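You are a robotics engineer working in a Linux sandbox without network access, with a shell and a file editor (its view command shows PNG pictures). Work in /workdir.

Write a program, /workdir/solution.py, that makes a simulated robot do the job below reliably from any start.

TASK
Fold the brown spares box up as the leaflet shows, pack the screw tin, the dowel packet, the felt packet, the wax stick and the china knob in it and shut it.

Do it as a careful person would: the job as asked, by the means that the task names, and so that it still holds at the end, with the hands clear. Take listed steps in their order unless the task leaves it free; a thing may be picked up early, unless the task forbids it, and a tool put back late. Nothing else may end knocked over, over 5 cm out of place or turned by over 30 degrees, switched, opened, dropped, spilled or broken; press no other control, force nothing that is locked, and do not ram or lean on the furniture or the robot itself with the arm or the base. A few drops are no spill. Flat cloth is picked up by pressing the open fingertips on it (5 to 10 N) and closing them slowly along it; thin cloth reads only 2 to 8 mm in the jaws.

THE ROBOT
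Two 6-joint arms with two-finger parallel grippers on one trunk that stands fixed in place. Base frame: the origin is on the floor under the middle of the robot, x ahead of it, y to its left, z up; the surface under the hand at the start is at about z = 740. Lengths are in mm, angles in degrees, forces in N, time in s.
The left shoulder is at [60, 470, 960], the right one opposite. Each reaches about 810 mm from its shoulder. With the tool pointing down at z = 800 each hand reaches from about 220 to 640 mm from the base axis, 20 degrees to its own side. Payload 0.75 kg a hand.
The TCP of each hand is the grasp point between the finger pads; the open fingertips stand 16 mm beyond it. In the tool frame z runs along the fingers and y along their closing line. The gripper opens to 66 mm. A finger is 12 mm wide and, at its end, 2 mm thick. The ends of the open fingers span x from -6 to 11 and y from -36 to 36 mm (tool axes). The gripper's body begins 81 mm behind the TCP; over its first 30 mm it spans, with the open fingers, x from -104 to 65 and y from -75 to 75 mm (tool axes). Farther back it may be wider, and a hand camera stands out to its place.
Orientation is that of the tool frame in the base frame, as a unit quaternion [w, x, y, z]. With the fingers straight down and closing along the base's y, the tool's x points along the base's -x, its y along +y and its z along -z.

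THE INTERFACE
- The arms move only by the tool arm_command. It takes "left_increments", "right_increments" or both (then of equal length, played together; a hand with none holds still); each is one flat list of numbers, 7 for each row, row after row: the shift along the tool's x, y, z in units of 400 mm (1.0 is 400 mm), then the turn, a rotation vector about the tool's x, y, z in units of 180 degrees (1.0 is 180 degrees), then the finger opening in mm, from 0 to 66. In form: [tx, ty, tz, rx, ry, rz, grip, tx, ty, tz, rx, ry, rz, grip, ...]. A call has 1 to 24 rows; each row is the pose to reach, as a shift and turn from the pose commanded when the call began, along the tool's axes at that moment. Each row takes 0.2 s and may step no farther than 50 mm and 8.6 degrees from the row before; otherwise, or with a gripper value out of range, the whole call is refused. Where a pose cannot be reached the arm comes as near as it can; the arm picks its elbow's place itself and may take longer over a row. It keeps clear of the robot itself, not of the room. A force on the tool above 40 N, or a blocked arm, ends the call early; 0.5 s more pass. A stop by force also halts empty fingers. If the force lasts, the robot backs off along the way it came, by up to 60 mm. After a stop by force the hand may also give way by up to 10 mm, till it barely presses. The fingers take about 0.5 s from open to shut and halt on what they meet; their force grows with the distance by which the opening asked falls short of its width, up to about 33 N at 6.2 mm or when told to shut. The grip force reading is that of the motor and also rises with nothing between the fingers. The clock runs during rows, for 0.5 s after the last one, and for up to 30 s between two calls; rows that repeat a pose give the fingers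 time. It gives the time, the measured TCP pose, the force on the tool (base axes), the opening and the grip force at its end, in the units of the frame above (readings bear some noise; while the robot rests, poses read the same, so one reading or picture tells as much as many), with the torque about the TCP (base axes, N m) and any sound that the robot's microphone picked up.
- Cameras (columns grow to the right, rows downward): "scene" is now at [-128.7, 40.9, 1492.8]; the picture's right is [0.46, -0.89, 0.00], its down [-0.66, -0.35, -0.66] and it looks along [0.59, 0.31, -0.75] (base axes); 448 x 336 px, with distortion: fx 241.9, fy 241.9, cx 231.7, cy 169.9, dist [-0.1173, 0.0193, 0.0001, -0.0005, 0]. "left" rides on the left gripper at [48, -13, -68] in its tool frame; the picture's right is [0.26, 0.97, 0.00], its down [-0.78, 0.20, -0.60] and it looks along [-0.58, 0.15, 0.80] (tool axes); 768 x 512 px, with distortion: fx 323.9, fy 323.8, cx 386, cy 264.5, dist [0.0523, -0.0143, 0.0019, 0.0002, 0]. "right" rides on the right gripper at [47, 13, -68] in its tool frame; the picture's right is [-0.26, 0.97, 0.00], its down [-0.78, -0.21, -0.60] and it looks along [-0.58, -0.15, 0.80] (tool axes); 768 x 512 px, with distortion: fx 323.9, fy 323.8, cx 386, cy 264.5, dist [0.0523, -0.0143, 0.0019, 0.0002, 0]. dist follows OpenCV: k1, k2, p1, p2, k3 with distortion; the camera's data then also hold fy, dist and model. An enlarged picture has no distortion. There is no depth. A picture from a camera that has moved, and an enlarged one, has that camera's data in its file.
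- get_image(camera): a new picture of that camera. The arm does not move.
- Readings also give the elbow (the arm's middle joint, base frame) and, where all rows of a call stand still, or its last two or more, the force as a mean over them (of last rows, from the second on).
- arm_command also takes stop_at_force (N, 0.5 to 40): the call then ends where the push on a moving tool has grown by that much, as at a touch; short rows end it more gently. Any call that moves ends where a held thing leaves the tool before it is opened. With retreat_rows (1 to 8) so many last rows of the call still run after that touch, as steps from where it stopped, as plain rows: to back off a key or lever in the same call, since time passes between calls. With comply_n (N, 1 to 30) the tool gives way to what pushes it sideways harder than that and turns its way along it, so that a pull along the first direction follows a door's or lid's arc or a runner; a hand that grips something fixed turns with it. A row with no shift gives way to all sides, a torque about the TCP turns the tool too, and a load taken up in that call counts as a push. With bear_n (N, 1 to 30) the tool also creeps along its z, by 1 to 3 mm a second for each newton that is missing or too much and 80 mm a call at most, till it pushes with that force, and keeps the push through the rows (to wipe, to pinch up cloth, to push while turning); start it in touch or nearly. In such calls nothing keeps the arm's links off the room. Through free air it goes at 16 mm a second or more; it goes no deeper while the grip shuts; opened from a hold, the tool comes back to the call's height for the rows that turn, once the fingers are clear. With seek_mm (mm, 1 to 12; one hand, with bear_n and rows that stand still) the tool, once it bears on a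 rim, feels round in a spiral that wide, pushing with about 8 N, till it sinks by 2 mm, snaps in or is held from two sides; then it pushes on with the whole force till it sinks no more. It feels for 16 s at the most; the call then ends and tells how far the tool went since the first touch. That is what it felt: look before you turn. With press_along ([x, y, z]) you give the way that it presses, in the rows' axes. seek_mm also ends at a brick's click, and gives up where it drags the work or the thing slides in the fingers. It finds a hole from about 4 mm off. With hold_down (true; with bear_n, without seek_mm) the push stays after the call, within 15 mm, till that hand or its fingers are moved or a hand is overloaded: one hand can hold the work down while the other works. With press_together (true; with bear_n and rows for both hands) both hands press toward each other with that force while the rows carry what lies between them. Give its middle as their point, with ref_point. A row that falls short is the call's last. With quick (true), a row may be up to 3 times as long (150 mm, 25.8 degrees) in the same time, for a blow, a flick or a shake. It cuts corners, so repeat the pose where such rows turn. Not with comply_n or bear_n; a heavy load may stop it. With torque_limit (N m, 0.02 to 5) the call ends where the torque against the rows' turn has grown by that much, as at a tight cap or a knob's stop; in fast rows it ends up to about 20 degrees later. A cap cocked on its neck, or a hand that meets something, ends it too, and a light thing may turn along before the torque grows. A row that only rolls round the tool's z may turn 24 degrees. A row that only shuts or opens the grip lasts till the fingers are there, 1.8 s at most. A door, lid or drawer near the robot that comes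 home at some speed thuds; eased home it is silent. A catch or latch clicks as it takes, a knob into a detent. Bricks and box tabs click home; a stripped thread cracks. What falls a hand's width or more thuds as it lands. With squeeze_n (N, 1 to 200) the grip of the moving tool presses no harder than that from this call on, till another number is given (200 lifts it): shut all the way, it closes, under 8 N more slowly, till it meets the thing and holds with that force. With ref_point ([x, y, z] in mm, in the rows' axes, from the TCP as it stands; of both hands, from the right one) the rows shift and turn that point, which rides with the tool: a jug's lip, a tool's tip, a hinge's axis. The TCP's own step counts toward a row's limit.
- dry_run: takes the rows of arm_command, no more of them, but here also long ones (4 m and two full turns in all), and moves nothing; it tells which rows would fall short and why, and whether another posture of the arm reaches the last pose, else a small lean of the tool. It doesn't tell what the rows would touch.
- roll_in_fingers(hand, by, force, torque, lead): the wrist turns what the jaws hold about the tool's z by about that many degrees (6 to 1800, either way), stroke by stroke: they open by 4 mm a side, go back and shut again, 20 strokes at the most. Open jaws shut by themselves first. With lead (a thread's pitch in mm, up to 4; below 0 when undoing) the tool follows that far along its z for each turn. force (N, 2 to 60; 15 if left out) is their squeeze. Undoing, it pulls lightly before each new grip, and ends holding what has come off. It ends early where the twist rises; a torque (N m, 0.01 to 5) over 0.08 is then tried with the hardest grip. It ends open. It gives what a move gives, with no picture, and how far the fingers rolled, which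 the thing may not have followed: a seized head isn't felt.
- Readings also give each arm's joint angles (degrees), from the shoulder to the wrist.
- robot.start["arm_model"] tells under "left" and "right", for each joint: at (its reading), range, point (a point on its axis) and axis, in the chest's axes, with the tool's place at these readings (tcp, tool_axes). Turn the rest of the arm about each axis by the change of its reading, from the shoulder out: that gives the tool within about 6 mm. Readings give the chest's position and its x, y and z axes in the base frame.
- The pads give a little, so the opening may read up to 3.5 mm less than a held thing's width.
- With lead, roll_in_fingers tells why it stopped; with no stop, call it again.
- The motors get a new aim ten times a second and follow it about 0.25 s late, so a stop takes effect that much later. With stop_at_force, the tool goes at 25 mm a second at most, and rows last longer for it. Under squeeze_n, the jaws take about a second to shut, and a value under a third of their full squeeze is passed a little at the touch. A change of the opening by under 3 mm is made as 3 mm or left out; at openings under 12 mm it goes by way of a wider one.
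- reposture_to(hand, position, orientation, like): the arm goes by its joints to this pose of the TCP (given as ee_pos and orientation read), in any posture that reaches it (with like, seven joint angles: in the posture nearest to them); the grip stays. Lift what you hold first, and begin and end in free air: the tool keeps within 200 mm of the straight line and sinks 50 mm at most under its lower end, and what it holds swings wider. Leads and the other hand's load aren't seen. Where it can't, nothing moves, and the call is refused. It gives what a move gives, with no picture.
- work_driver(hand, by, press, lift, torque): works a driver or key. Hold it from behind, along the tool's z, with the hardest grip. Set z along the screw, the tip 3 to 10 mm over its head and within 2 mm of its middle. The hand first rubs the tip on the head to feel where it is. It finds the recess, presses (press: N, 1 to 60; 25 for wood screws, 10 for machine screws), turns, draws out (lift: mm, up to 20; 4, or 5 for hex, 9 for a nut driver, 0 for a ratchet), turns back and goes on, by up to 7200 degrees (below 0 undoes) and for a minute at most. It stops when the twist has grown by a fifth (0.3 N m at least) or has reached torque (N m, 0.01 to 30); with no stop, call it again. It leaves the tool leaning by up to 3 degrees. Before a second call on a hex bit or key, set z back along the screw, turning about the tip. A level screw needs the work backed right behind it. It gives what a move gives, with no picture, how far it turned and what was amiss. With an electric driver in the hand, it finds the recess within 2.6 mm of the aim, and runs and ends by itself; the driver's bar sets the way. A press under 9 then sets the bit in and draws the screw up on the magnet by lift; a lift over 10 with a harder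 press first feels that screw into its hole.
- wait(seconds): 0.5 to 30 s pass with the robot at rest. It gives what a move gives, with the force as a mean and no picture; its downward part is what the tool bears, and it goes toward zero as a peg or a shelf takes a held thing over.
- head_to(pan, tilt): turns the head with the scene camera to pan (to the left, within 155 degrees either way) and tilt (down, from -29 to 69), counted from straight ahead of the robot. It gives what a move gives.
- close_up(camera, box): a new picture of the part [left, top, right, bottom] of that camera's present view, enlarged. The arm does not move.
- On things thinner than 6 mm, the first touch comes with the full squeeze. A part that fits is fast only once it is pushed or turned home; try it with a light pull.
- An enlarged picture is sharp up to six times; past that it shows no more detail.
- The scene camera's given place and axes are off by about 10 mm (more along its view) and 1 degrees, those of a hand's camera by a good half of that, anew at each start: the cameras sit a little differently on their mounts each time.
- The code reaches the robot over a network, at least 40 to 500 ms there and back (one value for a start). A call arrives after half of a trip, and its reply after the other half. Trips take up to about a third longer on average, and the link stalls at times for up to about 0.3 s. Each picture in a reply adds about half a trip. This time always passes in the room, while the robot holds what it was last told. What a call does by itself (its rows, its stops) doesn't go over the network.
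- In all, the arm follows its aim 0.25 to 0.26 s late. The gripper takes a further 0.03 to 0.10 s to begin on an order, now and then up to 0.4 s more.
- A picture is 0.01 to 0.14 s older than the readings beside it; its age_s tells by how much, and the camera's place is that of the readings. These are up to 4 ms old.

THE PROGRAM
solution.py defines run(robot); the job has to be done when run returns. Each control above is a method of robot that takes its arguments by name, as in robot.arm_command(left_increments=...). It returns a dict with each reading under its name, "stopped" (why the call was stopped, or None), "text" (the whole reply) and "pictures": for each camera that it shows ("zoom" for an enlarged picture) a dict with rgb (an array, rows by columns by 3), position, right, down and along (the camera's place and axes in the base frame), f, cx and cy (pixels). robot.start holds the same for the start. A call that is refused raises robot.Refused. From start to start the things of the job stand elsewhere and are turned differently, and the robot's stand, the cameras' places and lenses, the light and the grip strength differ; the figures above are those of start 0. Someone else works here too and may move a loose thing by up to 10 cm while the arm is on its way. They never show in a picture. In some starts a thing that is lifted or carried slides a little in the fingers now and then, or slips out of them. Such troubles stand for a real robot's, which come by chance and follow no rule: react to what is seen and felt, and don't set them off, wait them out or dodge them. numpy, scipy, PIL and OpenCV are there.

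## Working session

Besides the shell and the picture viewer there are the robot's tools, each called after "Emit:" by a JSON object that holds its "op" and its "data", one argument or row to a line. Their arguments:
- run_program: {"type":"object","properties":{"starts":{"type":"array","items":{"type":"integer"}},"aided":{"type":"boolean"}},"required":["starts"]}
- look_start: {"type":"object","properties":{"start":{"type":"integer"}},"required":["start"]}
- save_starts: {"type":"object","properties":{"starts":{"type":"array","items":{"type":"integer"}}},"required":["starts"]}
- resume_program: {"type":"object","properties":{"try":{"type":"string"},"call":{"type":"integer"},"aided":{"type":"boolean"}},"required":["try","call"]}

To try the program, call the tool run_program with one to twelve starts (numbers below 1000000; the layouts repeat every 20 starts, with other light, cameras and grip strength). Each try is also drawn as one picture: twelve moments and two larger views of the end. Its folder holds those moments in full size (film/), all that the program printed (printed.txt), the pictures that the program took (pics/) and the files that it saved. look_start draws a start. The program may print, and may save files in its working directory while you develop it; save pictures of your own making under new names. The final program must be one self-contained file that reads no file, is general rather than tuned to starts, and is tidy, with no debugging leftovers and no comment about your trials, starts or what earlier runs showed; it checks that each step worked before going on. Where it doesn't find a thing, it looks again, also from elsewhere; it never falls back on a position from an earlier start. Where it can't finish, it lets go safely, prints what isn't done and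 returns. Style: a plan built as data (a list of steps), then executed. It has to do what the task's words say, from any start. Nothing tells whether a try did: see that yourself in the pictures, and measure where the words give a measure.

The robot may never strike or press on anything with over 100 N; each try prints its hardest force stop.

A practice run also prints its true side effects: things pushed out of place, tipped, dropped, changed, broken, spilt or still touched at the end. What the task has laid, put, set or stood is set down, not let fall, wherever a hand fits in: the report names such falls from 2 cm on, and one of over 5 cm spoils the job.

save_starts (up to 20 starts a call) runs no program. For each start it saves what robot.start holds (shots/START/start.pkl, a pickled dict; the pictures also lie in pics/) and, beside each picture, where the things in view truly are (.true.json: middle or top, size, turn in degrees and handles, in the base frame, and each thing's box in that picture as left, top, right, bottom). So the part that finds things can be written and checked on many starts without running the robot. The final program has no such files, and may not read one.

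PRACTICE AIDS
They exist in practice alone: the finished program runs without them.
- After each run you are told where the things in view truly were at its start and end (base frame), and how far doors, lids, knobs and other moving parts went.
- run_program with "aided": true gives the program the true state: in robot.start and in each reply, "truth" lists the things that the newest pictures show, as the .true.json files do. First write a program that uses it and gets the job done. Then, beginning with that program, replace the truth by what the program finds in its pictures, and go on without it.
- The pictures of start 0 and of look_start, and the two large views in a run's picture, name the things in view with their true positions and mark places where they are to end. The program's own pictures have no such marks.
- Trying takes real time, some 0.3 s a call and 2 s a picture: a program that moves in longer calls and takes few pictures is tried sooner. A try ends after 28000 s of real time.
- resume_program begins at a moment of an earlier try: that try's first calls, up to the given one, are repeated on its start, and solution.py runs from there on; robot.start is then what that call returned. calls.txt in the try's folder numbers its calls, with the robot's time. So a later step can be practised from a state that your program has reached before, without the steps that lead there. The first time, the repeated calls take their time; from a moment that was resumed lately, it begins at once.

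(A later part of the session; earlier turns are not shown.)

Emit:
{"op": "run_program", "data": {
  "starts": [22,24,25,29,30,31,32,33],
  "aided": true
}}

```text
start 22: the program ran to its end; ended at 2851 s after 1773 calls; force stops 1, the hardest at 40 N; side effects: none; picture: runs/097_start22/film.png
truly, at the start (base frame, mm): brown spares box middle [432.0, 387.0, 741.0], turned -5.0 degrees; screw tin middle [475.0, -79.0, 753.0], turned 132.0 degrees; brown spares box inside top [432.0, 389.0, 743.0], turned -5.0 degrees; dowel packet middle [527.0, 1.0, 753.0], turned 138.0 degrees; felt packet middle [420.0, -14.0, 752.0], turned 124.0 degrees; wax stick middle [450.0, 88.0, 752.0], turned 127.0 degrees; china knob middle [366.0, 43.0, 756.0], turned 132.0 degrees; flat grey tray middle [454.0, 14.0, 745.0], turned 132.0 degrees; brown spares box left side middle [308.0, 397.0, 741.0], turned to 0.0 degrees (shut 90.0, open 0.0); brown spares box back wall middle [441.0, 496.0, 741.0], turned to -0.0 degrees (shut 90.0, open 0.0); brown spares box left back ear middle [317.0, 504.0, 741.0], turned to 0.0 degrees (shut 90.0, open 0.0); brown spares box front wall middle [423.0, 278.0, 741.0], turned to -0.0 degrees (shut 90.0, open 0.0); brown spares box left front ear middle [299.0, 290.0, 741.0], turned to -0.0 degrees (shut 90.0, open 0.0); brown spares box inner wall middle [418.0, 217.0, 741.0], turned to -0.0 degrees (shut 90.0, open 0.0); brown spares box wall top middle [420.0, 248.0, 741.0], turned to -0.0 degrees (shut 90.0, open 0.0); brown spares box right side middle [555.0, 377.0, 741.0], turned to 0.0 degrees (shut 90.0, open 0.0)
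truly, at the end (base frame, mm): brown spares box lid middle [442.0, 406.0, 796.0], turned to 92.5 degrees (shut 90.0, open 0.0); brown spares box back wall middle [444.0, 482.0, 769.0], turned to 87.7 degrees (shut 90.0, open 0.0); brown spares box left lid wing middle [351.0, 406.0, 775.0], turned to 93.7 degrees (shut 90.0, open 0.0); brown spares box left side middle [345.0, 402.0, 769.0], turned to 89.3 degrees (shut 90.0, open 0.0); brown spares box wall top middle [439.0, 321.0, 797.0], turned to 88.6 degrees (shut 90.0, open 0.0); brown spares box lid flap middle [439.0, 329.0, 773.0], turned to 87.2 degrees (shut 90.0, open 0.0); brown spares box right lid wing middle [534.0, 400.0, 775.0], turned to 89.4 degrees (shut 90.0, open 0.0); brown spares box right side middle [538.0, 396.0, 769.0], turned to 89.3 degrees (shut 90.0, open 0.0); brown spares box front wall middle [439.0, 317.0, 769.0], turned to 89.5 degrees (shut 90.0, open 0.0)
truly, parts that move: brown spares box left side turns from 90 (shut) to 0 (open) degrees: 0 at the start, 0 to 153.8 on the way, 89.3 at the end; brown spares box back wall turns from 90 (shut) to 0 (open) degrees: -0 at the start, -5.3 to 90.6 on the way, 87.7 at the end; brown spares box left back ear turns from 90 (shut) to 0 (open) degrees: 0 at the start, -55.4 to 142.5 on the way, 89.5 at the end; brown spares box front wall turns from 90 (shut) to 0 (open) degrees: -0 at the start, -0.3 to 106.8 on the way, 89.5 at the end; brown spares box left front ear turns from 90 (shut) to 0 (open) degrees: -0 at the start, -55.4 to 150 on the way, 89.6 at the end; brown spares box inner wall turns from 90 (shut) to 0 (open) degrees: -0 at the start, -1.2 to 109 on the way, 90.6 at the end; brown spares box wall top turns from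 90 (shut) to 0 (open) degrees: -0 at the start, -0 to 152.3 on the way, 88.6 at the end; brown spares box right side turns from 90 (shut) to 0 (open) degrees: 0 at the start, 0 to 150.3 on the way, 89.3 at the end

0@0 
1@1 calibrated 0.96 
2@62 L >rs=18 B-8+2-1| [t5 m25]sq71 >rs=28| [t5 m25]sq86 >rs=49| [t5 m25]sq159 >rs=79 B-24+7-3| >| [t5 m25]sq163 >rs=89 rfe=-15 rbe=-15 B-18+2-1| >| L >ls=22| sq77 >ls=40| sq121 >ls=70| sq156 >ls=87 lfe=-27 lbe=-26 B+12-0+0| >| 
3@428 ear123 >lbe=41 B+38-13+10| >| ear151 >ls=79 lbe=83| 
4@516 ear148 >rs=80 rbe=82| 
5@551 ear132 >lfe=77| 
6@586 ear142 >lfe=73 rfe=83| 
7@621 L >ls=83 wt=11 B-0+14-1| sq59 >wt=22| sq73 >wt=30 B-2+10-1| >| sq80 >wt=43| sq122 >wt=65| sq150 >wt=89| 
8@831 L >fw=7 B-1+12-1| >| sq57 >lfe=82 fw=26 B-2+10-1| sq82 >lfe=88 fw=43 wt=74| sq114 >ls=72 rs=71 rfe=91 fw=57 B-2+13-1| 
9@979 sq95 >ls=85| sq95 >ls=85| 
10@1034 sq94 >ls=88 rs=90| 
11@1063 pinch7 click open >fw=90 wt=90 iw=90 B+4+8+1 ERR wt:90/80| press 
12@1102 >| L >lf=3| L >lf=16 B+0-11+1| Trying again: stopped in row 3 (left hand): the force on the tool passed its limit at 40 N (the readings are from after the stop); the commanded pose is now the measured one
>lf=34 B-1-22+0| >| sq121 >lf=73| 
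13@1283 L >rbe=79 llw=10| sq70 >llw=36| sq150 >llw=84| sq154 >llw=94| 
14@1413 L >rlw=30| sq122 >rlw=74| sq150 >rlw=90| 
15@1518 >| 
16@1539 [t0 m5]tipped >rbe=85 bw=32 ld=5| 
17@1564 sc1.0 do1.0 fe1.0 wa1.0 ch0.8 tr1.0 
18@1576 rim2.6 sc1.0 do1.0 fe1.0 wa1.0 ch0.9 tr1.0 sc0.9 held48 sc1.0 
19@1621 do1.0 held33 do1.0 
20@1644 fe1.0 held39 fe1.0 
21@1667 wa1.0 held21 wa1.0 
22@1691 ch1.0 held29 ch1.0 
23@1714 rim2.6 tr1.0 
24@1735 >| b55 b90 l45 over flap in shut >bw=87 ld=88 llw=90 lf=88 B+2-9-0 ERR ld:88/92| 
25@1772 
26@1773

start 24: the program ran to its end; ended at 2422 s after 1649 calls; force stops 0; side effects: none; picture: runs/097_start24/film.png
truly, at the start (base frame, mm): brown spares box middle [479.0, 398.0, 741.0], turned -7.0 degrees; screw tin middle [487.0, -39.0, 753.0], turned 176.0 degrees; brown spares box inside top [479.0, 400.0, 743.0], turned -7.0 degrees; dowel packet middle [469.0, 54.0, 753.0], turned -178.0 degrees; felt packet middle [403.0, -32.0, 752.0], turned 168.0 degrees; wax stick middle [353.0, 62.0, 752.0], turned 171.0 degrees; china knob middle [325.0, -28.0, 756.0], turned 176.0 degrees; flat grey tray middle [408.0, 12.0, 745.0], turned 176.0 degrees; brown spares box left side middle [355.0, 413.0, 741.0], turned to 0.0 degrees (shut 90.0, open 0.0); brown spares box left front ear middle [342.0, 306.0, 741.0], turned to -0.0 degrees (shut 90.0, open 0.0); brown spares box left back ear middle [369.0, 520.0, 741.0], turned to 0.0 degrees (shut 90.0, open 0.0); brown spares box front wall middle [465.0, 289.0, 741.0], turned to -0.0 degrees (shut 90.0, open 0.0); brown spares box wall top middle [461.0, 259.0, 741.0], turned to -0.0 degrees (shut 90.0, open 0.0); brown spares box back wall middle [492.0, 506.0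, 741.0], turned to -0.0 degrees (shut 90.0, open 0.0); brown spares box inner wall middle [458.0, 229.0, 741.0], turned to -0.0 degrees (shut 90.0, open 0.0); brown spares box right side middle [602.0, 383.0, 741.0], turned to 0.0 degrees (shut 90.0, open 0.0)
truly, at the end (base frame, mm): brown spares box back wall middle [445.0, 496.0, 769.0], turned to 88.0 degrees (shut 90.0, open 0.0); brown spares box left lid wing middle [353.0, 416.0, 774.0], turned to 88.1 degrees (shut 90.0, open 0.0); brown spares box lid middle [445.0, 421.0, 795.0], turned to 92.9 degrees (shut 90.0, open 0.0); brown spares box left side middle [349.0, 413.0, 769.0], turned to 89.4 degrees (shut 90.0, open 0.0); brown spares box wall top middle [446.0, 335.0, 797.0], turned to 88.2 degrees (shut 90.0, open 0.0); brown spares box lid flap middle [446.0, 343.0, 771.0], turned to 87.0 degrees (shut 90.0, open 0.0); brown spares box right lid wing middle [537.0, 418.0, 774.0], turned to 90.3 degrees (shut 90.0, open 0.0); brown spares box right side middle [542.0, 415.0, 769.0], turned to 89.4 degrees (shut 90.0, open 0.0); brown spares box front wall middle [446.0, 332.0, 769.0], turned to 89.5 degrees (shut 90.0, open 0.0)
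truly, parts that move: brown spares box left side turns from 90 (shut) to 0 (open) degrees: 0 at the start, 0 to 151.3 on the way, 89.4 at the end; brown spares box left front ear turns from 90 (shut) to 0 (open) degrees: -0 at the start, -39.5 to 146.4 on the way, 89.6 at the end; brown spares box left back ear turns from 90 (shut) to 0 (open) degrees: 0 at the start, -39.8 to 141.4 on the way, 89.7 at the end; brown spares box front wall turns from 90 (shut) to 0 (open) degrees: -0 at the start, -0.1 to 110.8 on the way, 89.5 at the end; brown spares box wall top turns from 90 (shut) to 0 (open) degrees: -0 at the start, -0 to 152.7 on the way, 88.2 at the end; brown spares box back wall turns from 90 (shut) to 0 (open) degrees: -0 at the start, -7.7 to 90.7 on the way, 88 at the end; brown spares box inner wall turns from 90 (shut) to 0 (open) degrees: -0 at the start, -2.1 to 108.7 on the way, 91 at the end; brown spares box right side turns from 90 (shut) to 0 (open) degrees: 0 at the start, -0.2 to 155.8 on the way, 89.4 at the end

0@0 
1@1 calibrated 0.97 
2@56 L >ls=25| sq82 >ls=41| [t0 m15]sq121 >ls=71| >| sq155 >ls=87 lfe=-17 lbe=-18 B+18+0+1| [t0 m11]L >rs=25 B-11+1-1| sq82 >rs=46| [t5 m24]sq158 >rs=84 B-11+1-0| [t5 m25]sq164 >rs=88 rfe=-11 rbe=-12 B-20+2-1| >| [t5 m25]sq167 >rs=92 rfe=-26 rbe=-26 B-18-1-1| 
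3@402 ear143 >ls=79 lbe=82| 
4@437 ear140 >lfe=-4 rbe=41 B-59-18-14| [t0 m14]>lfe=-15| ear152 >rs=80 rbe=85| 
5@527 ear142 >lfe=82| 
6@562 ear132 >rs=86 rfe=79| 
7@597 L >wt=12 B-1+8-0| sq60 >wt=24| sq76 >wt=31 B-3+12-0| >| sq83 >wt=42| sq121 >wt=66| sq150 >wt=87| 
8@807 L >fw=23 B-1+9-1| sq77 >fw=37 wt=80| >| sq114 >rs=75 lfe=94 rfe=86 fw=53 wt=72 B-1+17-1| sq120 >ls=71 fw=59 B-1+16-1| 
9@961 sq94 >ls=85| sq95 >ls=85 lfe=88| 
10@1016 sq95 >ls=88 rs=93| 
11@1044 pinch2 click open >rfe=90 fw=90 wt=90 iw=90 q0.68 ERR wt:90/81| press 
12@1077 >| L >lf=29 B+1-10+0| sq121 >lf=72| 
13@1170 >| L >llw=31| sq122 >llw=69| [t0 m15]sq149 >llw=86| 
14@1291 [t0 m14]L >rlw=20| sq84 >rlw=49| sq149 >rlw=91| 
15@1394 >| 
16@1415 [t0 m3]tipped >bw=32 ld=6| 
17@1440 sc1.0 do1.0 fe1.0 wa1.0 ch0.8 tr1.0 
18@1452 rim2.7 sc1.0 do1.0 fe1.0 wa1.0 ch0.8 tr0.8 sc1.0 held48 sc1.0 
19@1497 do1.0 held33 do1.0 
20@1520 fe1.0 held39 fe1.0 
21@1543 wa1.0 held21 wa1.0 
22@1566 ch1.0 held29 ch1.0 
23@1590 rim2.7 tr0.9 
24@1611 >| b55 b90 l45 over flap in shut >bw=87 ld=87 llw=90 lf=88 ERR ld:87/93| 
25@1648 
26@1649

start 25: the program ran to its end; ended at 2320 s after 1605 calls; force stops 0; side effects: none; picture: runs/097_start25/film.png
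truly, at the start (base frame, mm): brown spares box middle [466.0, 350.0, 741.0], turned 19.0 degrees; screw tin middle [387.0, -89.0, 753.0], turned 71.0 degrees; brown spares box inside top [466.0, 352.0, 743.0], turned 19.0 degrees; dowel packet middle [482.0, -96.0, 753.0], turned 77.0 degrees; felt packet middle [417.0, -10.0, 752.0], turned 63.0 degrees; wax stick middle [521.0, 14.0, 752.0], turned 66.0 degrees; china knob middle [441.0, 65.0, 756.0], turned 71.0 degrees; flat grey tray middle [458.0, -26.0, 745.0], turned 71.0 degrees; brown spares box left front ear middle [383.0, 208.0, 741.0], turned to -0.0 degrees (shut 90.0, open 0.0); brown spares box inner wall middle [521.0, 188.0, 741.0], turned to -0.0 degrees (shut 90.0, open 0.0); brown spares box left side middle [349.0, 310.0, 741.0], turned to 0.0 degrees (shut 90.0, open 0.0); brown spares box wall top middle [511.0, 217.0, 741.0], turned to -0.0 degrees (shut 90.0, open 0.0); brown spares box left back ear middle [314.0, 412.0, 741.0], turned to 0.0 degrees (shut 90.0, open 0.0); brown spares box front wall middle [501.0, 246.0, 741.0], turned to -0.0 degrees (shut 90.0, open 0.0)
truly, at the end (base frame, mm): brown spares box back wall middle [438.0, 446.0, 769.0], turned to 89.3 degrees (shut 90.0, open 0.0); brown spares box lid middle [439.0, 369.0, 795.0], turned to 91.6 degrees (shut 90.0, open 0.0); brown spares box left lid wing middle [347.0, 365.0, 774.0], turned to 88.9 degrees (shut 90.0, open 0.0); brown spares box left side middle [342.0, 362.0, 769.0], turned to 89.3 degrees (shut 90.0, open 0.0); brown spares box wall top middle [440.0, 285.0, 797.0], turned to 88.4 degrees (shut 90.0, open 0.0); brown spares box right lid wing middle [531.0, 368.0, 774.0], turned to 89.3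 degrees (shut 90.0, open 0.0); brown spares box right side middle [536.0, 365.0, 769.0], turned to 89.3 degrees (shut 90.0, open 0.0); brown spares box lid flap middle [440.0, 293.0, 771.0], turned to 88.5 degrees (shut 90.0, open 0.0); brown spares box front wall middle [440.0, 282.0, 769.0], turned to 89.5 degrees (shut 90.0, open 0.0)
truly, parts that move: brown spares box left front ear turns from 90 (shut) to 0 (open) degrees: -0 at the start, -53.4 to 154.4 on the way, 89.6 at the end; brown spares box inner wall turns from 90 (shut) to 0 (open) degrees: -0 at the start, -3 to 107.3 on the way, 90.8 at the end; brown spares box left side turns from 90 (shut) to 0 (open) degrees: 0 at the start, 0 to 153.5 on the way, 89.3 at the end; brown spares box wall top turns from 90 (shut) to 0 (open) degrees: -0 at the start, -0 to 148.2 on the way, 88.4 at the end; brown spares box left back ear turns from 90 (shut) to 0 (open) degrees: 0 at the start, -53.4 to 143.9 on the way, 89.6 at the end; brown spares box front wall turns from 90 (shut) to 0 (open) degrees: -0 at the start, -0.1 to 115.1 on the way, 89.5 at the end; brown spares box back wall turns from 90 (shut) to 0 (open) degrees: -0 at the start, -2.8 to 90.6 on the way, 89.3 at the end; brown spares box lid turns from 90 (shut) to 0 (open) degrees: 0 at the start, -0.1 to 91.6 on the way, 91.6 at the end

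0@0 
1@1 calibrated 0.92 
2@55 L >ls=22| sq77 >ls=31| sq122 >ls=70| >| sq156 >ls=87 lfe=-24 lbe=-24 B+10-0+0| [t0 m14]L >rs=23 B-9+1-0| sq79 >rs=39 B-20+3-1| sq121 >rs=71 B-9+1-0| sq161 >rs=87 rfe=-7 rbe=-8 B-17+1-0| >| sq164 >rs=90 rfe=-15 rbe=-15 B-17+0-0| 
3@393 ear112 >lbe=44 B+23-4+7| ear151 >ls=79 lbe=84| 
4@459 ear148 >rs=82 rbe=81| 
5@494 ear135 >ls=83 lfe=79| 
6@529 ear142 >rfe=82| 
7@564 L >wt=9 B-2+11-1| sq56 >wt=19| sq69 >wt=21| sq71 >wt=34 B-2+14-0| >| sq87 >wt=47| sq122 >wt=66 B-1+8-0| sq149 >wt=86| 
8@806 L >fw=18 B+0+12-0| >| sq70 >fw=33| sq115 >ls=70 rs=73 lfe=111 rfe=86 fw=59 wt=70| 
9@926 sq94 >ls=84 lfe=95 rfe=91| sq94 >ls=84| 
10@981 sq95 >rs=90 lfe=87 rfe=96| 
11@1010 pinch10 click open >ls=90 rfe=90 fw=90 wt=90 iw=90 ERR wt:90/80| press 
12@1052 >| L >lf=30| sq121 >lf=72| 
13@1145 L >llw=31| sq122 >llw=70| sq149 >llw=89| 
14@1245 L >rlw=30| [t5 m25]sq121 >rlw=71| [t5 m24]sq149 >rlw=90| 
15@1350 >lf=76| 
16@1371 [t0 m8]tipped >bw=31 ld=5 lf=71| 
17@1396 sc1.0 do1.0 fe1.0 wa1.0 ch0.8 tr1.0 
18@1408 rim2.6 sc1.0 do1.0 fe1.0 wa1.0 ch0.9 tr1.0 sc1.0 held48 sc1.0 
19@1453 do1.0 held33 do1.0 
20@1477 fe1.0 held39 fe1.0 
21@1500 wa1.0 held22 wa0.9 
22@1523 ch1.0 held29 ch0.9 
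23@1546 rim2.6 tr1.0 
24@1567 >| b55 b90 l45 over flap in shut >bw=88 ld=87 lf=88 ERR ld:87/92| 
25@1604 
26@1605

start 29: the program ran to its end; ended at 2734 s after 1907 calls; force stops 1, the hardest at 58 N; side effects: none; picture: runs/097_start29/film.png
truly, at the start (base frame, mm): brown spares box middle [380.0, 404.0, 741.0], turned 23.0 degrees; screw tin middle [378.0, -69.0, 753.0], turned 113.0 degrees; brown spares box inside top [379.0, 405.0, 743.0], turned 23.0 degrees; dowel packet middle [453.0, -11.0, 753.0], turned 119.0 degrees; felt packet middle [347.0, 10.0, 752.0], turned 105.0 degrees; wax stick middle [408.0, 96.0, 752.0], turned 108.0 degrees; china knob middle [314.0, 81.0, 756.0], turned 113.0 degrees; flat grey tray middle [388.0, 25.0, 745.0], turned 113.0 degrees; brown spares box left side middle [266.0, 355.0, 741.0], turned to 0.0 degrees (shut 90.0, open 0.0); brown spares box left front ear middle [308.0, 256.0, 741.0], turned to -0.0 degrees (shut 90.0, open 0.0); brown spares box front wall middle [423.0, 303.0, 741.0], turned to -0.0 degrees (shut 90.0, open 0.0); brown spares box wall top middle [435.0, 275.0, 741.0], turned to -0.0 degrees (shut 90.0, open 0.0); brown spares box left back ear middle [223.0, 454.0, 741.0], turned to 0.0 degrees (shut 90.0, open 0.0); brown spares box back wall middle [337.0, 504.0, 741.0], turned to -0.0 degrees (shut 90.0, open 0.0); brown spares box inner wall middle [447.0, 247.0, 741.0], turned to -0.0 degrees (shut 90.0, open 0.0); brown spares box right side middle [494.0, 452.0, 741.0], turned to -0.0 degrees (shut 90.0, open 0.0)
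truly, at the end (base frame, mm): brown spares box middle [398.0, 304.0, 741.0], turned 0.0 degrees; screw tin middle [358.0, 338.0, 753.0], turned 67.0 degrees; brown spares box inside top [398.0, 305.0, 743.0], turned 0.0 degrees; dowel packet middle [431.0, 331.0, 752.0], turned 92.0 degrees; felt packet middle [347.0, 276.0, 751.0], turned 91.0 degrees; wax stick middle [387.0, 279.0, 754.0], turned 87.0 degrees; china knob middle [449.0, 277.0, 755.0], turned 69.0 degrees; brown spares box lid flap middle [396.0, 536.0, 896.0], turned to 69.7 degrees (shut 90.0, open 0.0); brown spares box left lid wing middle [304.0, 476.0, 842.0], turned to 87.8 degrees (shut 90.0, open 0.0); brown spares box lid middle [396.0, 488.0, 824.0], turned to 8.6 degrees (shut 90.0, open 0.0); brown spares box right lid wing middle [488.0, 477.0, 842.0], turned to 90.3 degrees (shut 90.0, open 0.0); brown spares box left back ear middle [329.0, 385.0, 770.0], turned to 84.2 degrees (shut 90.0, open 0.0); brown spares box back wall middle [397.0, 408.0, 757.0], turned to 33.6 degrees (shut 90.0, open 0.0); brown spares box right back ear middle [465.0, 385.0, 769.0], turned to 84.2 degrees (shut 90.0, open 0.0); brown spares box left side middle [301.0, 303.0, 769.0], turned to 89.0 degrees (shut 90.0, open 0.0); brown spares box right side middle [495.0, 304.0, 769.0], turned to 89.0 degrees (shut 90.0, open 0.0)
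truly, parts that move: brown spares box left side turns from 90 (shut) to 0 (open) degrees: 0 at the start, 0 to 156.1 on the way, 89 at the end; brown spares box left front ear turns from 90 (shut) to 0 (open) degrees: -0 at the start, -63 to 153.3 on the way, 89.6 at the end; brown spares box front wall turns from 90 (shut) to 0 (open) degrees: -0 at the start, -0.9 to 112.3 on the way, 89.5 at the end; brown spares box wall top turns from 90 (shut) to 0 (open) degrees: -0 at the start, -0.3 to 149.1 on the way, 87.2 at the end; brown spares box left back ear turns from 90 (shut) to 0 (open) degrees: 0 at the start, -63 to 142.5 on the way, 84.2 at the end; brown spares box back wall turns from 90 (shut) to 0 (open) degrees: -0 at the start, -9.8 to 90.5 on the way, 33.6 at the end; brown spares box inner wall turns from 90 (shut) to 0 (open) degrees: -0 at the start, -2.6 to 109.4 on the way, 92.1 at the end; brown spares box right side turns from 90 (shut) to 0 (open) degrees: -0 at the start, -0 to 151.1 on the way, 89 at the end

0@0 
1@1 calibrated 0.80 
2@58 L >rs=13 B-11-3-0| sq65 >rs=35| sq122 >rs=72| >| [t5 m24]sq161 >rs=87 rfe=-9 rbe=-9 B-18+1-1| [t5 m20]sq164 >rs=90 rfe=-16 rbe=-16 B-19+2-2| >| [t0 m13]L >ls=1| [t0 m15]L >ls=25| sq82 >ls=41| sq121 >ls=69| sq155 >ls=77 B+26+1+3| [t0 m13]>| sq159 >ls=91 lfe=-32 lbe=-32 B+16-0+0| 
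3@490 ear116 >lbe=17 B+44-9+11| >| ear150 >ls=78 lbe=80| 
4@577 ear148 >rs=84 rbe=84| 
5@612 ear129 >ls=86 lfe=72| 
6@647 ear142 >rfe=81| 
7@682 L >wt=12 B-0+8-1| sq60 >wt=25| sq77 >wt=32 B-1+15-1| >| sq85 >wt=46| sq122 >wt=66 B-2+9-0| sq150 >wt=86| 
8@892 L >ls=81 fw=22 B-1+9-0| sq76 >fw=26 B-2+10-1| [t0 m11]>lfe=67| sq82 >lfe=76 fw=38 wt=73 B-0+11-1| sq114 >ls=75 rs=76 lfe=92 fw=52 B-2+17-0| [t0 m10]>lfe=98 rfe=85| sq119 >rs=72 rfe=91 fw=58 B-1+13-1| 
9@1094 sq95 >ls=92 lfe=93| 
10@1122 sq95 >rs=90| 
11@1150 pinch5 click open >fw=90 wt=90 iw=90| press 
12@1186 >| L >lf=0| L >lf=0| L >lf=10| sq70 >lf=38| sq121 >lf=70| 
13@1385 >| L >llw=7| L >llw=34| sq121 >llw=70| sq150 >llw=88| 
14@1542 L >rlw=18| sq81 >rlw=36 B-12-7+4| sq150 >rlw=91| 
15@1648 >lf=75| 
16@1669 [t0 m5]tipped >bw=25 ld=6| 
17@1694 sc1.0 do1.0 fe1.0 wa1.0 ch0.6 tr1.0 sc1.0 do1.0 fe1.0 wa1.0 ch0.6 tr1.0 
18@1714 rim2.5 sc1.0 do1.0 fe1.0 wa1.0 ch0.7 tr1.0 sc0.9 held48 sc1.0 
19@1759 do1.0 held33 do1.0 
20@1783 fe1.0 held39 fe1.0 
21@1806 wa1.0 held22 wa0.9 
22@1829 ch1.0 held29 ch0.8 
23@1852 rim2.5 tr1.0 
24@1873 >lf=70| b55 b90 l45 Trying again: stopped in row 4 (left hand): the force on the tool passed its limit at 58 N (the readings are from after the stop); the commanded pose is now the measured one
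>bw=88 ld=89 lf=88 B+3-123+0 q0.59 ERR bw:88/34 ld:89/9 lf:88/70| 
25@1906 
26@1907

start 30: the program ran to its end; ended at 2435 s after 1630 calls; force stops 1, the hardest at 48 N; side effects: none; picture: runs/097_start30/film.png
truly, at the start (base frame, mm): brown spares box middle [448.0, 405.0, 741.0], turned -8.0 degrees; screw tin middle [403.0, -66.0, 753.0], turned 92.0 degrees; brown spares box inside top [448.0, 407.0, 743.0], turned -8.0 degrees; dowel packet middle [495.0, -38.0, 753.0], turned 98.0 degrees; felt packet middle [403.0, 19.0, 752.0], turned 84.0 degrees; wax stick middle [491.0, 78.0, 752.0], turned 87.0 degrees; china knob middle [398.0, 97.0, 756.0], turned 92.0 degrees; flat grey tray middle [447.0, 18.0, 745.0], turned 92.0 degrees; brown spares box front wall middle [432.0, 297.0, 741.0], turned to -0.0 degrees (shut 90.0, open 0.0); brown spares box left side middle [325.0, 423.0, 741.0], turned to 0.0 degrees (shut 90.0, open 0.0); brown spares box wall top middle [427.0, 266.0, 741.0], turned to -0.0 degrees (shut 90.0, open 0.0); brown spares box left front ear middle [309.0, 317.0, 741.0], turned to -0.0 degrees (shut 90.0, open 0.0); brown spares box inner wall middle [423.0, 236.0, 741.0], turned to -0.0 degrees (shut 90.0, open 0.0); brown spares box back wall middle [464.0, 513.0, 741.0], turned to -0.0 degrees (shut 90.0, open 0.0); brown spares box right side middle [571.0, 387.0, 741.0], turned to 0.0 degrees (shut 90.0, open 0.0); brown spares box left back ear middle [341.0, 530.0, 741.0], turned to 0.0 degrees (shut 90.0, open 0.0)
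truly, at the end (base frame, mm): brown spares box middle [445.0, 346.0, 741.0], turned -1.0 degrees; screw tin middle [406.0, 383.0, 753.0], turned 46.0 degrees; brown spares box inside top [445.0, 347.0, 743.0], turned -1.0 degrees; dowel packet middle [479.0, 376.0, 752.0], turned 90.0 degrees; felt packet middle [394.0, 322.0, 751.0], turned 89.0 degrees; wax stick middle [439.0, 326.0, 754.0], turned 84.0 degrees; china knob middle [496.0, 318.0, 755.0], turned 47.0 degrees; brown spares box lid flap middle [448.0, 566.0, 905.0], turned to 71.2 degrees (shut 90.0, open 0.0); brown spares box left lid wing middle [355.0, 513.0, 846.0], turned to 89.3 degrees (shut 90.0, open 0.0); brown spares box lid middle [447.0, 525.0, 829.0], turned to 12.4 degrees (shut 90.0, open 0.0); brown spares box right lid wing middle [539.0, 510.0, 846.0], turned to 90.6 degrees (shut 90.0, open 0.0); brown spares box left back ear middle [378.0, 428.0, 770.0], turned to 83.9 degrees (shut 90.0, open 0.0); brown spares box back wall middle [446.0, 450.0, 757.0], turned to 34.7 degrees (shut 90.0, open 0.0); brown spares box left side middle [348.0, 347.0, 769.0], turned to 88.6 degrees (shut 90.0, open 0.0); brown spares box right back ear middle [514.0, 426.0, 770.0], turned to 84.0 degrees (shut 90.0, open 0.0); brown spares box wall top middle [444.0, 267.0, 797.0], turned to 81.0 degrees (shut 90.0, open 0.0)
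truly, parts that move: brown spares box front wall turns from 90 (shut) to 0 (open) degrees: -0 at the start, -1 to 106.6 on the way, 89.6 at the end; brown spares box left side turns from 90 (shut) to 0 (open) degrees: 0 at the start, 0 to 154.6 on the way, 88.6 at the end; brown spares box wall top turns from 90 (shut) to 0 (open) degrees: -0 at the start, -0 to 153.5 on the way, 81 at the end; brown spares box left front ear turns from 90 (shut) to 0 (open) degrees: -0 at the start, -58.3 to 150.3 on the way, 89.9 at the end; brown spares box inner wall turns from 90 (shut) to 0 (open) degrees: -0 at the start, -2.3 to 109.4 on the way, 98.2 at the end; brown spares box back wall turns from 90 (shut) to 0 (open) degrees: -0 at the start, -5.7 to 73.3 on the way, 34.7 at the end; brown spares box right side turns from 90 (shut) to 0 (open) degrees: 0 at the start, 0 to 150.6 on the way, 88.7 at the end; brown spares box left back ear turns from 90 (shut) to 0 (open) degrees: 0 at the start, -58.3 to 136.9 on the way, 83.9 at the end

0@0 
1@1 calibrated 0.97 
2@57 L >ls=25 B+8+0+1| sq81 >ls=37| sq121 >ls=70| sq156 >ls=88 lfe=-28 lbe=-28 B+12-1+1| >| L >rs=20 B-13+0-1| [t5 m25]sq74 >rs=38 B-14+1-0| [t5 m24]sq121 >rs=72| >| [t5 m25]sq161 >rs=86 rfe=-7 rbe=-7 B-19+1-1| [t5 m24]sq163 >rs=90 rfe=-16 rbe=-16 B-20+0-1| >| 
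3@423 ear117 >lbe=31 B+41-14+11| >| ear148 >ls=76 lbe=78| 
4@512 ear148 >rs=84 rbe=84| 
5@548 ear133 >ls=82 lfe=76| 
6@583 ear142 >rfe=81| 
7@618 L >wt=12| sq60 >wt=17| sq66 >wt=31| sq87 >ls=78 lbe=84 wt=44 B-1+9-0| >lbe=78| sq121 >wt=66| sq150 >wt=89| 
8@833 L >lfe=71 fw=22 B-1+10-1| sq76 >lfe=93 fw=40 wt=82| sq115 >ls=70 rs=74 lfe=110 rfe=85 rbe=80 fw=56 wt=72 B+2+13+0| 
9@932 sq95 >ls=85 lfe=88| 
10@960 sq94 >ls=90 rs=90 rfe=91| 
11@988 pinch2 click open >fw=90 wt=90 iw=90 B+4+8+0 ERR wt:90/80| press 
12@1021 >| L >lf=28 B+1-9+0| sq122 >lf=72| 
13@1115 >| L >llw=30| sq122 >llw=69| [t0 m15]sq150 >llw=88| 
14@1237 L >rlw=31| sq122 >rlw=70| sq150 >rlw=91| 
15@1340 >| 
16@1361 [t0 m2]tipped >bw=22 ld=6 ERR wt:90/81| 
17@1386 sc1.0 do1.0 fe1.0 wa1.0 ch0.5 tr0.9 sc1.0 do1.0 fe1.0 wa1.0 ch0.5 tr1.0 
18@1402 rim2.6 sc0.9 do1.0 fe1.0 wa1.0 ch0.7 tr0.9 sc1.0 held48 sc1.0 
19@1447 do1.0 held33 do1.0 
20@1471 fe0.9 held39 fe1.0 
21@1494 wa0.7 ERR6 held22 wa0.9 
22@1517 ch0.1 ERR10 ch0.8 ch0.9 held29 ch0.8 
23@1554 rim2.6 tr1.0 rim2.6 tr1.0 
24@1596 >| b55 b90 l45 Trying again: stopped in row 4 (left hand): the force on the tool passed its limit at 48 N (the readings are from after the stop); the commanded pose is now the measured one
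>bw=89 ld=87 lf=88 B+3-79-0 q0.60 ERR bw:89/35 ld:87/12 lf:88/71| 
25@1629 
26@1630

start 31: the program ran to its end; ended at 2491 s after 1615 calls; force stops 1, the hardest at 40 N; side effects: none; picture: runs/097_start31/film.png
truly, at the start (base frame, mm): brown spares box middle [449.0, 404.0, 741.0], turned 11.0 degrees; screw tin middle [489.0, -63.0, 753.0], turned 160.0 degrees; brown spares box inside top [448.0, 405.0, 743.0], turned 11.0 degrees; dowel packet middle [497.0, 32.0, 753.0], turned 166.0 degrees; felt packet middle [410.0, -33.0, 752.0], turned 152.0 degrees; wax stick middle [388.0, 71.0, 752.0], turned 155.0 degrees; china knob middle [336.0, -8.0, 756.0], turned 160.0 degrees; flat grey tray middle [427.0, 8.0, 745.0], turned 160.0 degrees; brown spares box front wall middle [469.0, 296.0, 741.0], turned to -0.0 degrees (shut 90.0, open 0.0); brown spares box back wall middle [429.0, 511.0, 741.0], turned to -0.0 degrees (shut 90.0, open 0.0); brown spares box left side middle [327.0, 381.0, 741.0], turned to 0.0 degrees (shut 90.0, open 0.0); brown spares box right side middle [571.0, 427.0, 741.0], turned to 0.0 degrees (shut 90.0, open 0.0); brown spares box wall top middle [475.0, 266.0, 741.0], turned to -0.0 degrees (shut 90.0, open 0.0); brown spares box left front ear middle [347.0, 275.0, 741.0], turned to -0.0 degrees (shut 90.0, open 0.0); brown spares box left back ear middle [307.0, 486.0, 741.0], turned to 0.0 degrees (shut 90.0, open 0.0); brown spares box inner wall middle [480.0, 236.0, 741.0], turned to -0.0 degrees (shut 90.0, open 0.0)
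truly, at the end (base frame, mm): brown spares box left lid wing middle [353.0, 426.0, 775.0], turned to 89.0 degrees (shut 90.0, open 0.0); brown spares box lid middle [445.0, 429.0, 796.0], turned to 92.8 degrees (shut 90.0, open 0.0); brown spares box back wall middle [445.0, 504.0, 769.0], turned to 87.7 degrees (shut 90.0, open 0.0); brown spares box left side middle [348.0, 422.0, 769.0], turned to 89.4 degrees (shut 90.0, open 0.0); brown spares box wall top middle [445.0, 343.0, 797.0], turned to 86.4 degrees (shut 90.0, open 0.0); brown spares box lid flap middle [445.0, 351.0, 772.0], turned to 87.0 degrees (shut 90.0, open 0.0); brown spares box right lid wing middle [538.0, 425.0, 775.0], turned to 88.1 degrees (shut 90.0, open 0.0); brown spares box inner wall middle [445.0, 347.0, 770.0], turned to 92.8 degrees (shut 90.0, open 0.0); brown spares box front wall middle [445.0, 340.0, 769.0], turned to 89.5 degrees (shut 90.0, open 0.0); brown spares box right side middle [542.0, 421.0, 769.0], turned to 89.4 degrees (shut 90.0, open 0.0)
truly, parts that move: brown spares box front wall turns from 90 (shut) to 0 (open) degrees: -0 at the start, -0.3 to 117.6 on the way, 89.5 at the end; brown spares box back wall turns from 90 (shut) to 0 (open) degrees: -0 at the start, -1.7 to 90.6 on the way, 87.7 at the end; brown spares box left side turns from 90 (shut) to 0 (open) degrees: 0 at the start, 0 to 152.9 on the way, 89.4 at the end; brown spares box right side turns from 90 (shut) to 0 (open) degrees: 0 at the start, 0 to 150.7 on the way, 89.4 at the end; brown spares box wall top turns from 90 (shut) to 0 (open) degrees: -0 at the start, -0 to 150.6 on the way, 86.4 at the end; brown spares box left front ear turns from 90 (shut) to 0 (open) degrees: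 -0 at the start, -51.7 to 155.1 on the way, 89.6 at the end; brown spares box left back ear turns from 90 (shut) to 0 (open) degrees: 0 at the start, -51.7 to 140.4 on the way, 89.5 at the end; brown spares box inner wall turns from 90 (shut) to 0 (open) degrees: -0 at the start, -1.7 to 109.5 on the way, 92.8 at the end

0@0 
1@1 calibrated 0.93 
2@61 L >rs=11 B-11-1-1| sq62 >rs=31 B-12-0-0| sq122 >rs=68 B-11-0-0| [t0 m12]>| [t5 m25]sq161 >rs=87 rfe=-11 rbe=-11 B-15+1-1| [t5 m25]sq164 >rs=90 rfe=-15 rbe=-16 B-20-2-1| >| L >ls=22| sq77 >ls=38 B+8+0+0| sq121 >ls=69| [t0 m15]sq156 >ls=84 lfe=-23 lbe=-23 B+12+1+1| >ls=80| 
3@429 ear134 >ls=86 lbe=81| 
4@465 ear148 >rs=83 rbe=82| 
5@501 ear136 >lfe=74| 
6@536 ear142 >rfe=82| 
7@571 L >wt=11 B-1+9-1| sq59 >wt=22| sq73 >wt=27 B-3+8-0| sq80 >wt=33 B-2+18-0| >| sq85 >wt=46| sq122 >wt=66| sq150 >wt=87| 
8@819 L >ls=82 fw=22 B-0+10-0| sq76 >lfe=85 fw=32 B-1+18-1| >lfe=77 wt=83| sq115 >ls=68 rs=74 lfe=102 rfe=88 lbe=84 fw=60 wt=72| 
9@941 sq95 Trying again: stopped in row 1 (left hand): the force on the tool passed its limit at 40 N (the readings are from after the stop); the commanded pose is now the measured one
>ls=85 lfe=93 rfe=93 lbe=81| 
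10@969 sq95 >ls=89 rs=90 lfe=96| 
11@997 pinch9 click open >lfe=90 fw=90 wt=90 iw=90 B+7+5+0| press 
12@1038 >| L >lf=32| sq122 >lf=71| 
13@1132 >| L >llw=26| sq122 >llw=70| [t0 m14]sq150 >llw=88| 
14@1255 [t0 m14]L >rlw=19| sq82 >rlw=42 B-8-5+3| sq149 >rlw=88| 
15@1361 >lf=75| 
16@1382 [t0 m3]tipped >bw=34 ld=5 lf=71| 
17@1407 sc1.0 do1.0 fe1.0 wa1.0 ch0.9 tr0.9 
18@1419 rim2.5 sc1.0 do1.0 fe1.0 wa1.0 ch0.9 tr0.9 sc0.9 held48 sc1.0 
19@1464 do1.0 held33 do1.0 
20@1487 fe1.0 held39 fe1.0 
21@1510 wa1.0 held21 wa1.0 
22@1533 ch1.0 held29 ch0.9 
23@1556 rim2.5 tr0.9 
24@1577 >| b55 b90 l45 over flap in shut >bw=87 ld=88 lf=88 ERR ld:88/93| 
25@1614 
26@1615

start 32: the program ran to its end; ended at 3188 s after 1764 calls; force stops 2, the hardest at 42 N; side effects: none; picture: runs/097_start32/film.png
truly, at the start (base frame, mm): brown spares box middle [468.0, 365.0, 741.0], turned 10.0 degrees; screw tin middle [551.0, -50.0, 753.0], turned -173.0 degrees; brown spares box inside top [467.0, 367.0, 743.0], turned 10.0 degrees; dowel packet middle [515.0, 38.0, 753.0], turned -167.0 degrees; felt packet middle [467.0, -59.0, 752.0], turned 179.0 degrees; wax stick middle [400.0, 23.0, 752.0], turned -178.0 degrees; china knob middle [389.0, -71.0, 756.0], turned -173.0 degrees; brown spares box left side middle [346.0, 343.0, 741.0], turned to 0.0 degrees (shut 90.0, open 0.0); brown spares box left front ear middle [365.0, 237.0, 741.0], turned to -0.0 degrees (shut 90.0, open 0.0); brown spares box front wall middle [488.0, 258.0, 741.0], turned to -0.0 degrees (shut 90.0, open 0.0); flat grey tray middle [463.0, -15.0, 745.0], turned -173.0 degrees; brown spares box wall top middle [493.0, 227.0, 741.0], turned to -0.0 degrees (shut 90.0, open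 0.0); brown spares box left back ear middle [326.0, 449.0, 741.0], turned to 0.0 degrees (shut 90.0, open 0.0); brown spares box inner wall middle [499.0, 198.0, 741.0], turned to -0.0 degrees (shut 90.0, open 0.0); brown spares box back wall middle [448.0, 473.0, 741.0], turned to -0.0 degrees (shut 90.0, open 0.0); brown spares box right side middle [590.0, 388.0, 741.0], turned to 0.0 degrees (shut 90.0, open 0.0)
truly, at the end (base frame, mm): brown spares box left lid wing middle [354.0, 414.0, 774.0], turned to 88.4 degrees (shut 90.0, open 0.0); brown spares box back wall middle [452.0, 487.0, 769.0], turned to 88.3 degrees (shut 90.0, open 0.0); brown spares box lid middle [447.0, 411.0, 796.0], turned to 92.3 degrees (shut 90.0, open 0.0); brown spares box left side middle [350.0, 411.0, 769.0], turned to 89.4 degrees (shut 90.0, open 0.0); brown spares box wall top middle [441.0, 326.0, 797.0], turned to 80.4 degrees (shut 90.0, open 0.0); brown spares box lid flap middle [442.0, 334.0, 772.0], turned to 87.6 degrees (shut 90.0, open 0.0); brown spares box inner wall middle [441.0, 330.0, 771.0], turned to 98.8 degrees (shut 90.0, open 0.0); brown spares box right lid wing middle [538.0, 402.0, 774.0], turned to 91.2 degrees (shut 90.0, open 0.0); brown spares box front wall middle [441.0, 323.0, 769.0], turned to 89.6 degrees (shut 90.0, open 0.0); brown spares box right side middle [543.0, 398.0, 769.0], turned to 89.4 degrees (shut 90.0, open 0.0)
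truly, parts that move: brown spares box left side turns from 90 (shut) to 0 (open) degrees: 0 at the start, 0 to 154.5 on the way, 89.4 at the end; brown spares box left front ear turns from 90 (shut) to 0 (open) degrees: -0 at the start, -57.4 to 151.1 on the way, 89.6 at the end; brown spares box front wall turns from 90 (shut) to 0 (open) degrees: -0 at the start, -0.5 to 107.5 on the way, 89.6 at the end; brown spares box wall top turns from 90 (shut) to 0 (open) degrees: -0 at the start, -0.2 to 147.1 on the way, 80.4 at the end; brown spares box left back ear turns from 90 (shut) to 0 (open) degrees: 0 at the start, -57.4 to 138.5 on the way, 89.5 at the end; brown spares box inner wall turns from 90 (shut) to 0 (open) degrees: -0 at the start, -2.8 to 107.3 on the way, 98.8 at the end; brown spares box back wall turns from 90 (shut) to 0 (open) degrees: -0 at the start, -8.5 to 88.3 on the way, 88.3 at the end; brown spares box right side turns from 90 (shut) to 0 (open) degrees: 0 at the start, 0 to 150.7 on the way, 89.4 at the end

0@0 
1@1 calibrated 0.97 
2@57 L >ls=13| sq65 >ls=27 B+13+4+1| sq85 >ls=49| [t0 m12]sq156 Trying again: stopped in row 2 (left hand): the force on the tool passed its limit at 40 N (the readings are from after the stop); the commanded pose is now the measured one
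>ls=85 lfe=-9 lbe=-9 B+27+5-0| >| sq158 >ls=91 lfe=-30 lbe=-29 B+16+0+0| [t0 m11]L >rs=17 B-10+1-0| sq70 >rs=36 B-14+1-1| sq121 >rs=72| sq161 >rs=87 rfe=-5 rbe=-6 B-22+4-2| >| sq164 >rs=90 rfe=-15 rbe=-16 B-19+1-1| 
3@434 ear105 >lbe=22 B+29-7+8| ear149 >ls=78 lbe=79| 
4@501 ear148 >rs=84 rbe=83 B-4-8-1| 
5@537 ear131 >ls=87 lfe=76| 
6@572 ear143 >rfe=83| 
7@607 L >wt=6 B-1+12-1| L >wt=15 B-1+11-0| sq64 >wt=19| sq69 >wt=29 B-1+14-1| >| sq80 >wt=42| sq122 >wt=66| sq149 >wt=87| 
8@863 L >fw=9 B-0+11-1| sq59 >ls=82 fw=25| >lfe=94| sq80 >fw=44 wt=77| sq114 >ls=74 rs=73 lfe=108 fw=57 wt=71 B-0+11-1| 
9@1012 sq95 >ls=88 lfe=95 rfe=87| 
10@1040 sq95 >rs=91| 
11@1069 pinch16 click open >lfe=90 fw=90 wt=90 iw=90| press 
12@1117 >| L >lf=6| L >lf=28 B+1-11+1| sq121 >lf=72| 
13@1248 >| L >llw=3| L >llw=32| sq122 >llw=71| [t0 m14]sq150 >llw=88| 
14@1408 [t0 m14]L >rlw=29| sq122 >rlw=72| sq150 >rlw=92| 
15@1513 >| 
16@1534 [t0 m5]Trying again: stopped in row 24 (left hand): the force on the tool passed its limit at 42 N (the readings are from after the stop); the commanded pose is now the measured one
>bw=23 ld=5 B+0+29-3 ERR wt:90/79 iw:90/100| 
17@1554 sc1.0 do1.0 fe1.0 wa1.0 ch0.8 tr1.0 
18@1566 rim2.5 sc1.0 do1.0 fe1.0 wa1.0 ch0.9 tr1.0 sc1.0 held48 sc1.0 
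19@1611 do1.0 held33 do1.0 
20@1635 fe1.0 held39 fe1.0 
21@1658 wa1.0 held22 wa0.9 
22@1681 ch1.0 held30 ch0.9 
23@1705 rim2.5 tr1.0 
24@1726 > ERR wt:90/79 iw:90/100| b55 b90 l45 over flap in shut >bw=88 ld=87 lf=88 B-0-8+0 ERR wt:90/80 ld:87/92| 
25@1763 
26@1764

start 33: the program ran to its end; ended at 3054 s after 1744 calls; force stops 0; side effects: none; picture: runs/097_start33/film.png
truly, at the start (base frame, mm): brown spares box middle [463.0, 362.0, 741.0], turned 0.0 degrees; screw tin middle [513.0, -65.0, 753.0], turned 176.0 degrees; brown spares box inside top [463.0, 364.0, 743.0], turned 0.0 degrees; dowel packet middle [495.0, 29.0, 753.0], turned -178.0 degrees; felt packet middle [429.0, -57.0, 752.0], turned 168.0 degrees; wax stick middle [379.0, 37.0, 752.0], turned 171.0 degrees; china knob middle [351.0, -53.0, 756.0], turned 176.0 degrees; flat grey tray middle [434.0, -13.0, 745.0], turned 176.0 degrees; brown spares box left front ear middle [340.0, 253.0, 741.0], turned to -0.0 degrees (shut 90.0, open 0.0); brown spares box inner wall middle [465.0, 191.0, 741.0], turned to -0.0 degrees (shut 90.0, open 0.0); brown spares box wall top middle [464.0, 222.0, 741.0], turned to -0.0 degrees (shut 90.0, open 0.0); brown spares box left side middle [339.0, 361.0, 741.0], turned to 0.0 degrees (shut 90.0, open 0.0); brown spares box front wall middle [464.0, 253.0, 741.0], turned to -0.0 degrees (shut 90.0, open 0.0)
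truly, at the end (base frame, mm): brown spares box back wall middle [441.0, 460.0, 769.0], turned to 88.2 degrees (shut 90.0, open 0.0); brown spares box lid middle [442.0, 384.0, 796.0], turned to 92.5 degrees (shut 90.0, open 0.0); brown spares box left lid wing middle [350.0, 380.0, 774.0], turned to 90.1 degrees (shut 90.0, open 0.0); brown spares box left side middle [345.0, 377.0, 769.0], turned to 89.4 degrees (shut 90.0, open 0.0); brown spares box wall top middle [442.0, 299.0, 797.0], turned to 87.6 degrees (shut 90.0, open 0.0); brown spares box right lid wing middle [534.0, 382.0, 774.0], turned to 88.1 degrees (shut 90.0, open 0.0); brown spares box right side middle [539.0, 378.0, 769.0], turned to 89.4 degrees (shut 90.0, open 0.0); brown spares box lid flap middle [442.0, 307.0, 771.0], turned to 87.4 degrees (shut 90.0, open 0.0); brown spares box inner wall middle [442.0, 303.0, 770.0], turned to 91.6 degrees (shut 90.0, open 0.0); brown spares box front wall middle [442.0, 296.0, 769.0], turned to 89.5 degrees (shut 90.0, open 0.0)
truly, parts that move: brown spares box left front ear turns from 90 (shut) to 0 (open) degrees: -0 at the start, -50.4 to 155.5 on the way, 89.6 at the end; brown spares box inner wall turns from 90 (shut) to 0 (open) degrees: -0 at the start, -2.9 to 108 on the way, 91.6 at the end; brown spares box wall top turns from 90 (shut) to 0 (open) degrees: -0 at the start, -0 to 150.8 on the way, 87.6 at the end; brown spares box left side turns from 90 (shut) to 0 (open) degrees: 0 at the start, 0 to 152.6 on the way, 89.4 at the end; brown spares box front wall turns from 90 (shut) to 0 (open) degrees: -0 at the start, -0.5 to 116.7 on the way, 89.5 at the end; brown spares box back wall turns from 90 (shut) to 0 (open) degrees: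 -0 at the start, -4.9 to 90.7 on the way, 88.2 at the end; brown spares box left back ear turns from 90 (shut) to 0 (open) degrees: 0 at the start, -50.3 to 139.5 on the way, 89.5 at the end; brown spares box lid turns from 90 (shut) to 0 (open) degrees: 0 at the start, 0 to 92.5 on the way, 92.5 at the end

0@0 
1@1 calibrated 0.97 
2@57 L >ls=23| sq79 >ls=43| sq121 >ls=70| >| sq155 >ls=87 lfe=-23 lbe=-23 B+11+0+1| L >rs=12 B-12+1-1| sq64 >rs=29 B-19+2-1| sq88 >rs=53| [t5 m25]sq160 >rs=85 rfe=-5 rbe=-6 B-13+1-1| >| sq163 >rs=90 rfe=-16 rbe=-16 B-19+2-1| 
3@400 ear112 >lbe=34 B+36-8+10| >| ear151 >ls=76 lbe=81| 
4@489 ear147 >rs=81 rbe=82 B-11-5-3| 
5@525 ear135 >ls=83 lfe=80| 
6@560 ear142 >rfe=83| 
7@595 L >wt=11 B-0+10-1| sq59 >wt=16 B-3+8-1| sq65 >wt=27| >| sq77 >wt=31 B-3+8-1| sq87 >wt=46| sq121 >wt=66| sq150 >wt=87| 
8@837 L >fw=23| >| sq77 >lfe=86 fw=38 wt=83 B-3+8-1| sq115 >ls=71 rs=74 lfe=99 fw=54 wt=72 B+1+18-1| sq120 >lfe=75 rfe=95 fw=66 B-3+11-1| 
9@993 sq94 >ls=86 lfe=90| 
10@1021 sq95 >ls=89 rs=90| 
11@1050 pinch19 open click >rfe=90 fw=90 wt=90 iw=90| press 
12@1101 >| L >lf=17| sq80 >lf=40| sq121 >lf=72| 
13@1224 >| L >llw=1| L >llw=30| sq122 >llw=70| sq149 >llw=90| 
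14@1384 L >rlw=32| [t5 m25]sq122 >rlw=69| [t5 m25]sq149 >rlw=87| 
15@1490 >| 
16@1511 [t0 m9]tipped >bw=33 ld=3| 
17@1536 sc1.0 do1.0 fe1.0 wa1.0 ch0.9 tr0.8 
18@1548 rim2.5 sc1.0 do1.0 fe1.0 wa1.0 ch1.0 tr0.9 sc1.0 held48 sc1.0 
19@1593 do1.0 held33 do1.0 
20@1616 fe1.0 held39 fe1.0 
21@1639 wa0.9 held22 wa1.0 
22@1662 ch1.0 held29 ch1.0 
23@1685 rim2.5 tr0.9 
24@1706 >llw=96| b55 b90 l45 over flap in shut >bw=87 ld=87 llw=90 lf=88 ERR ld:87/92| 
25@1743 
26@1744
```

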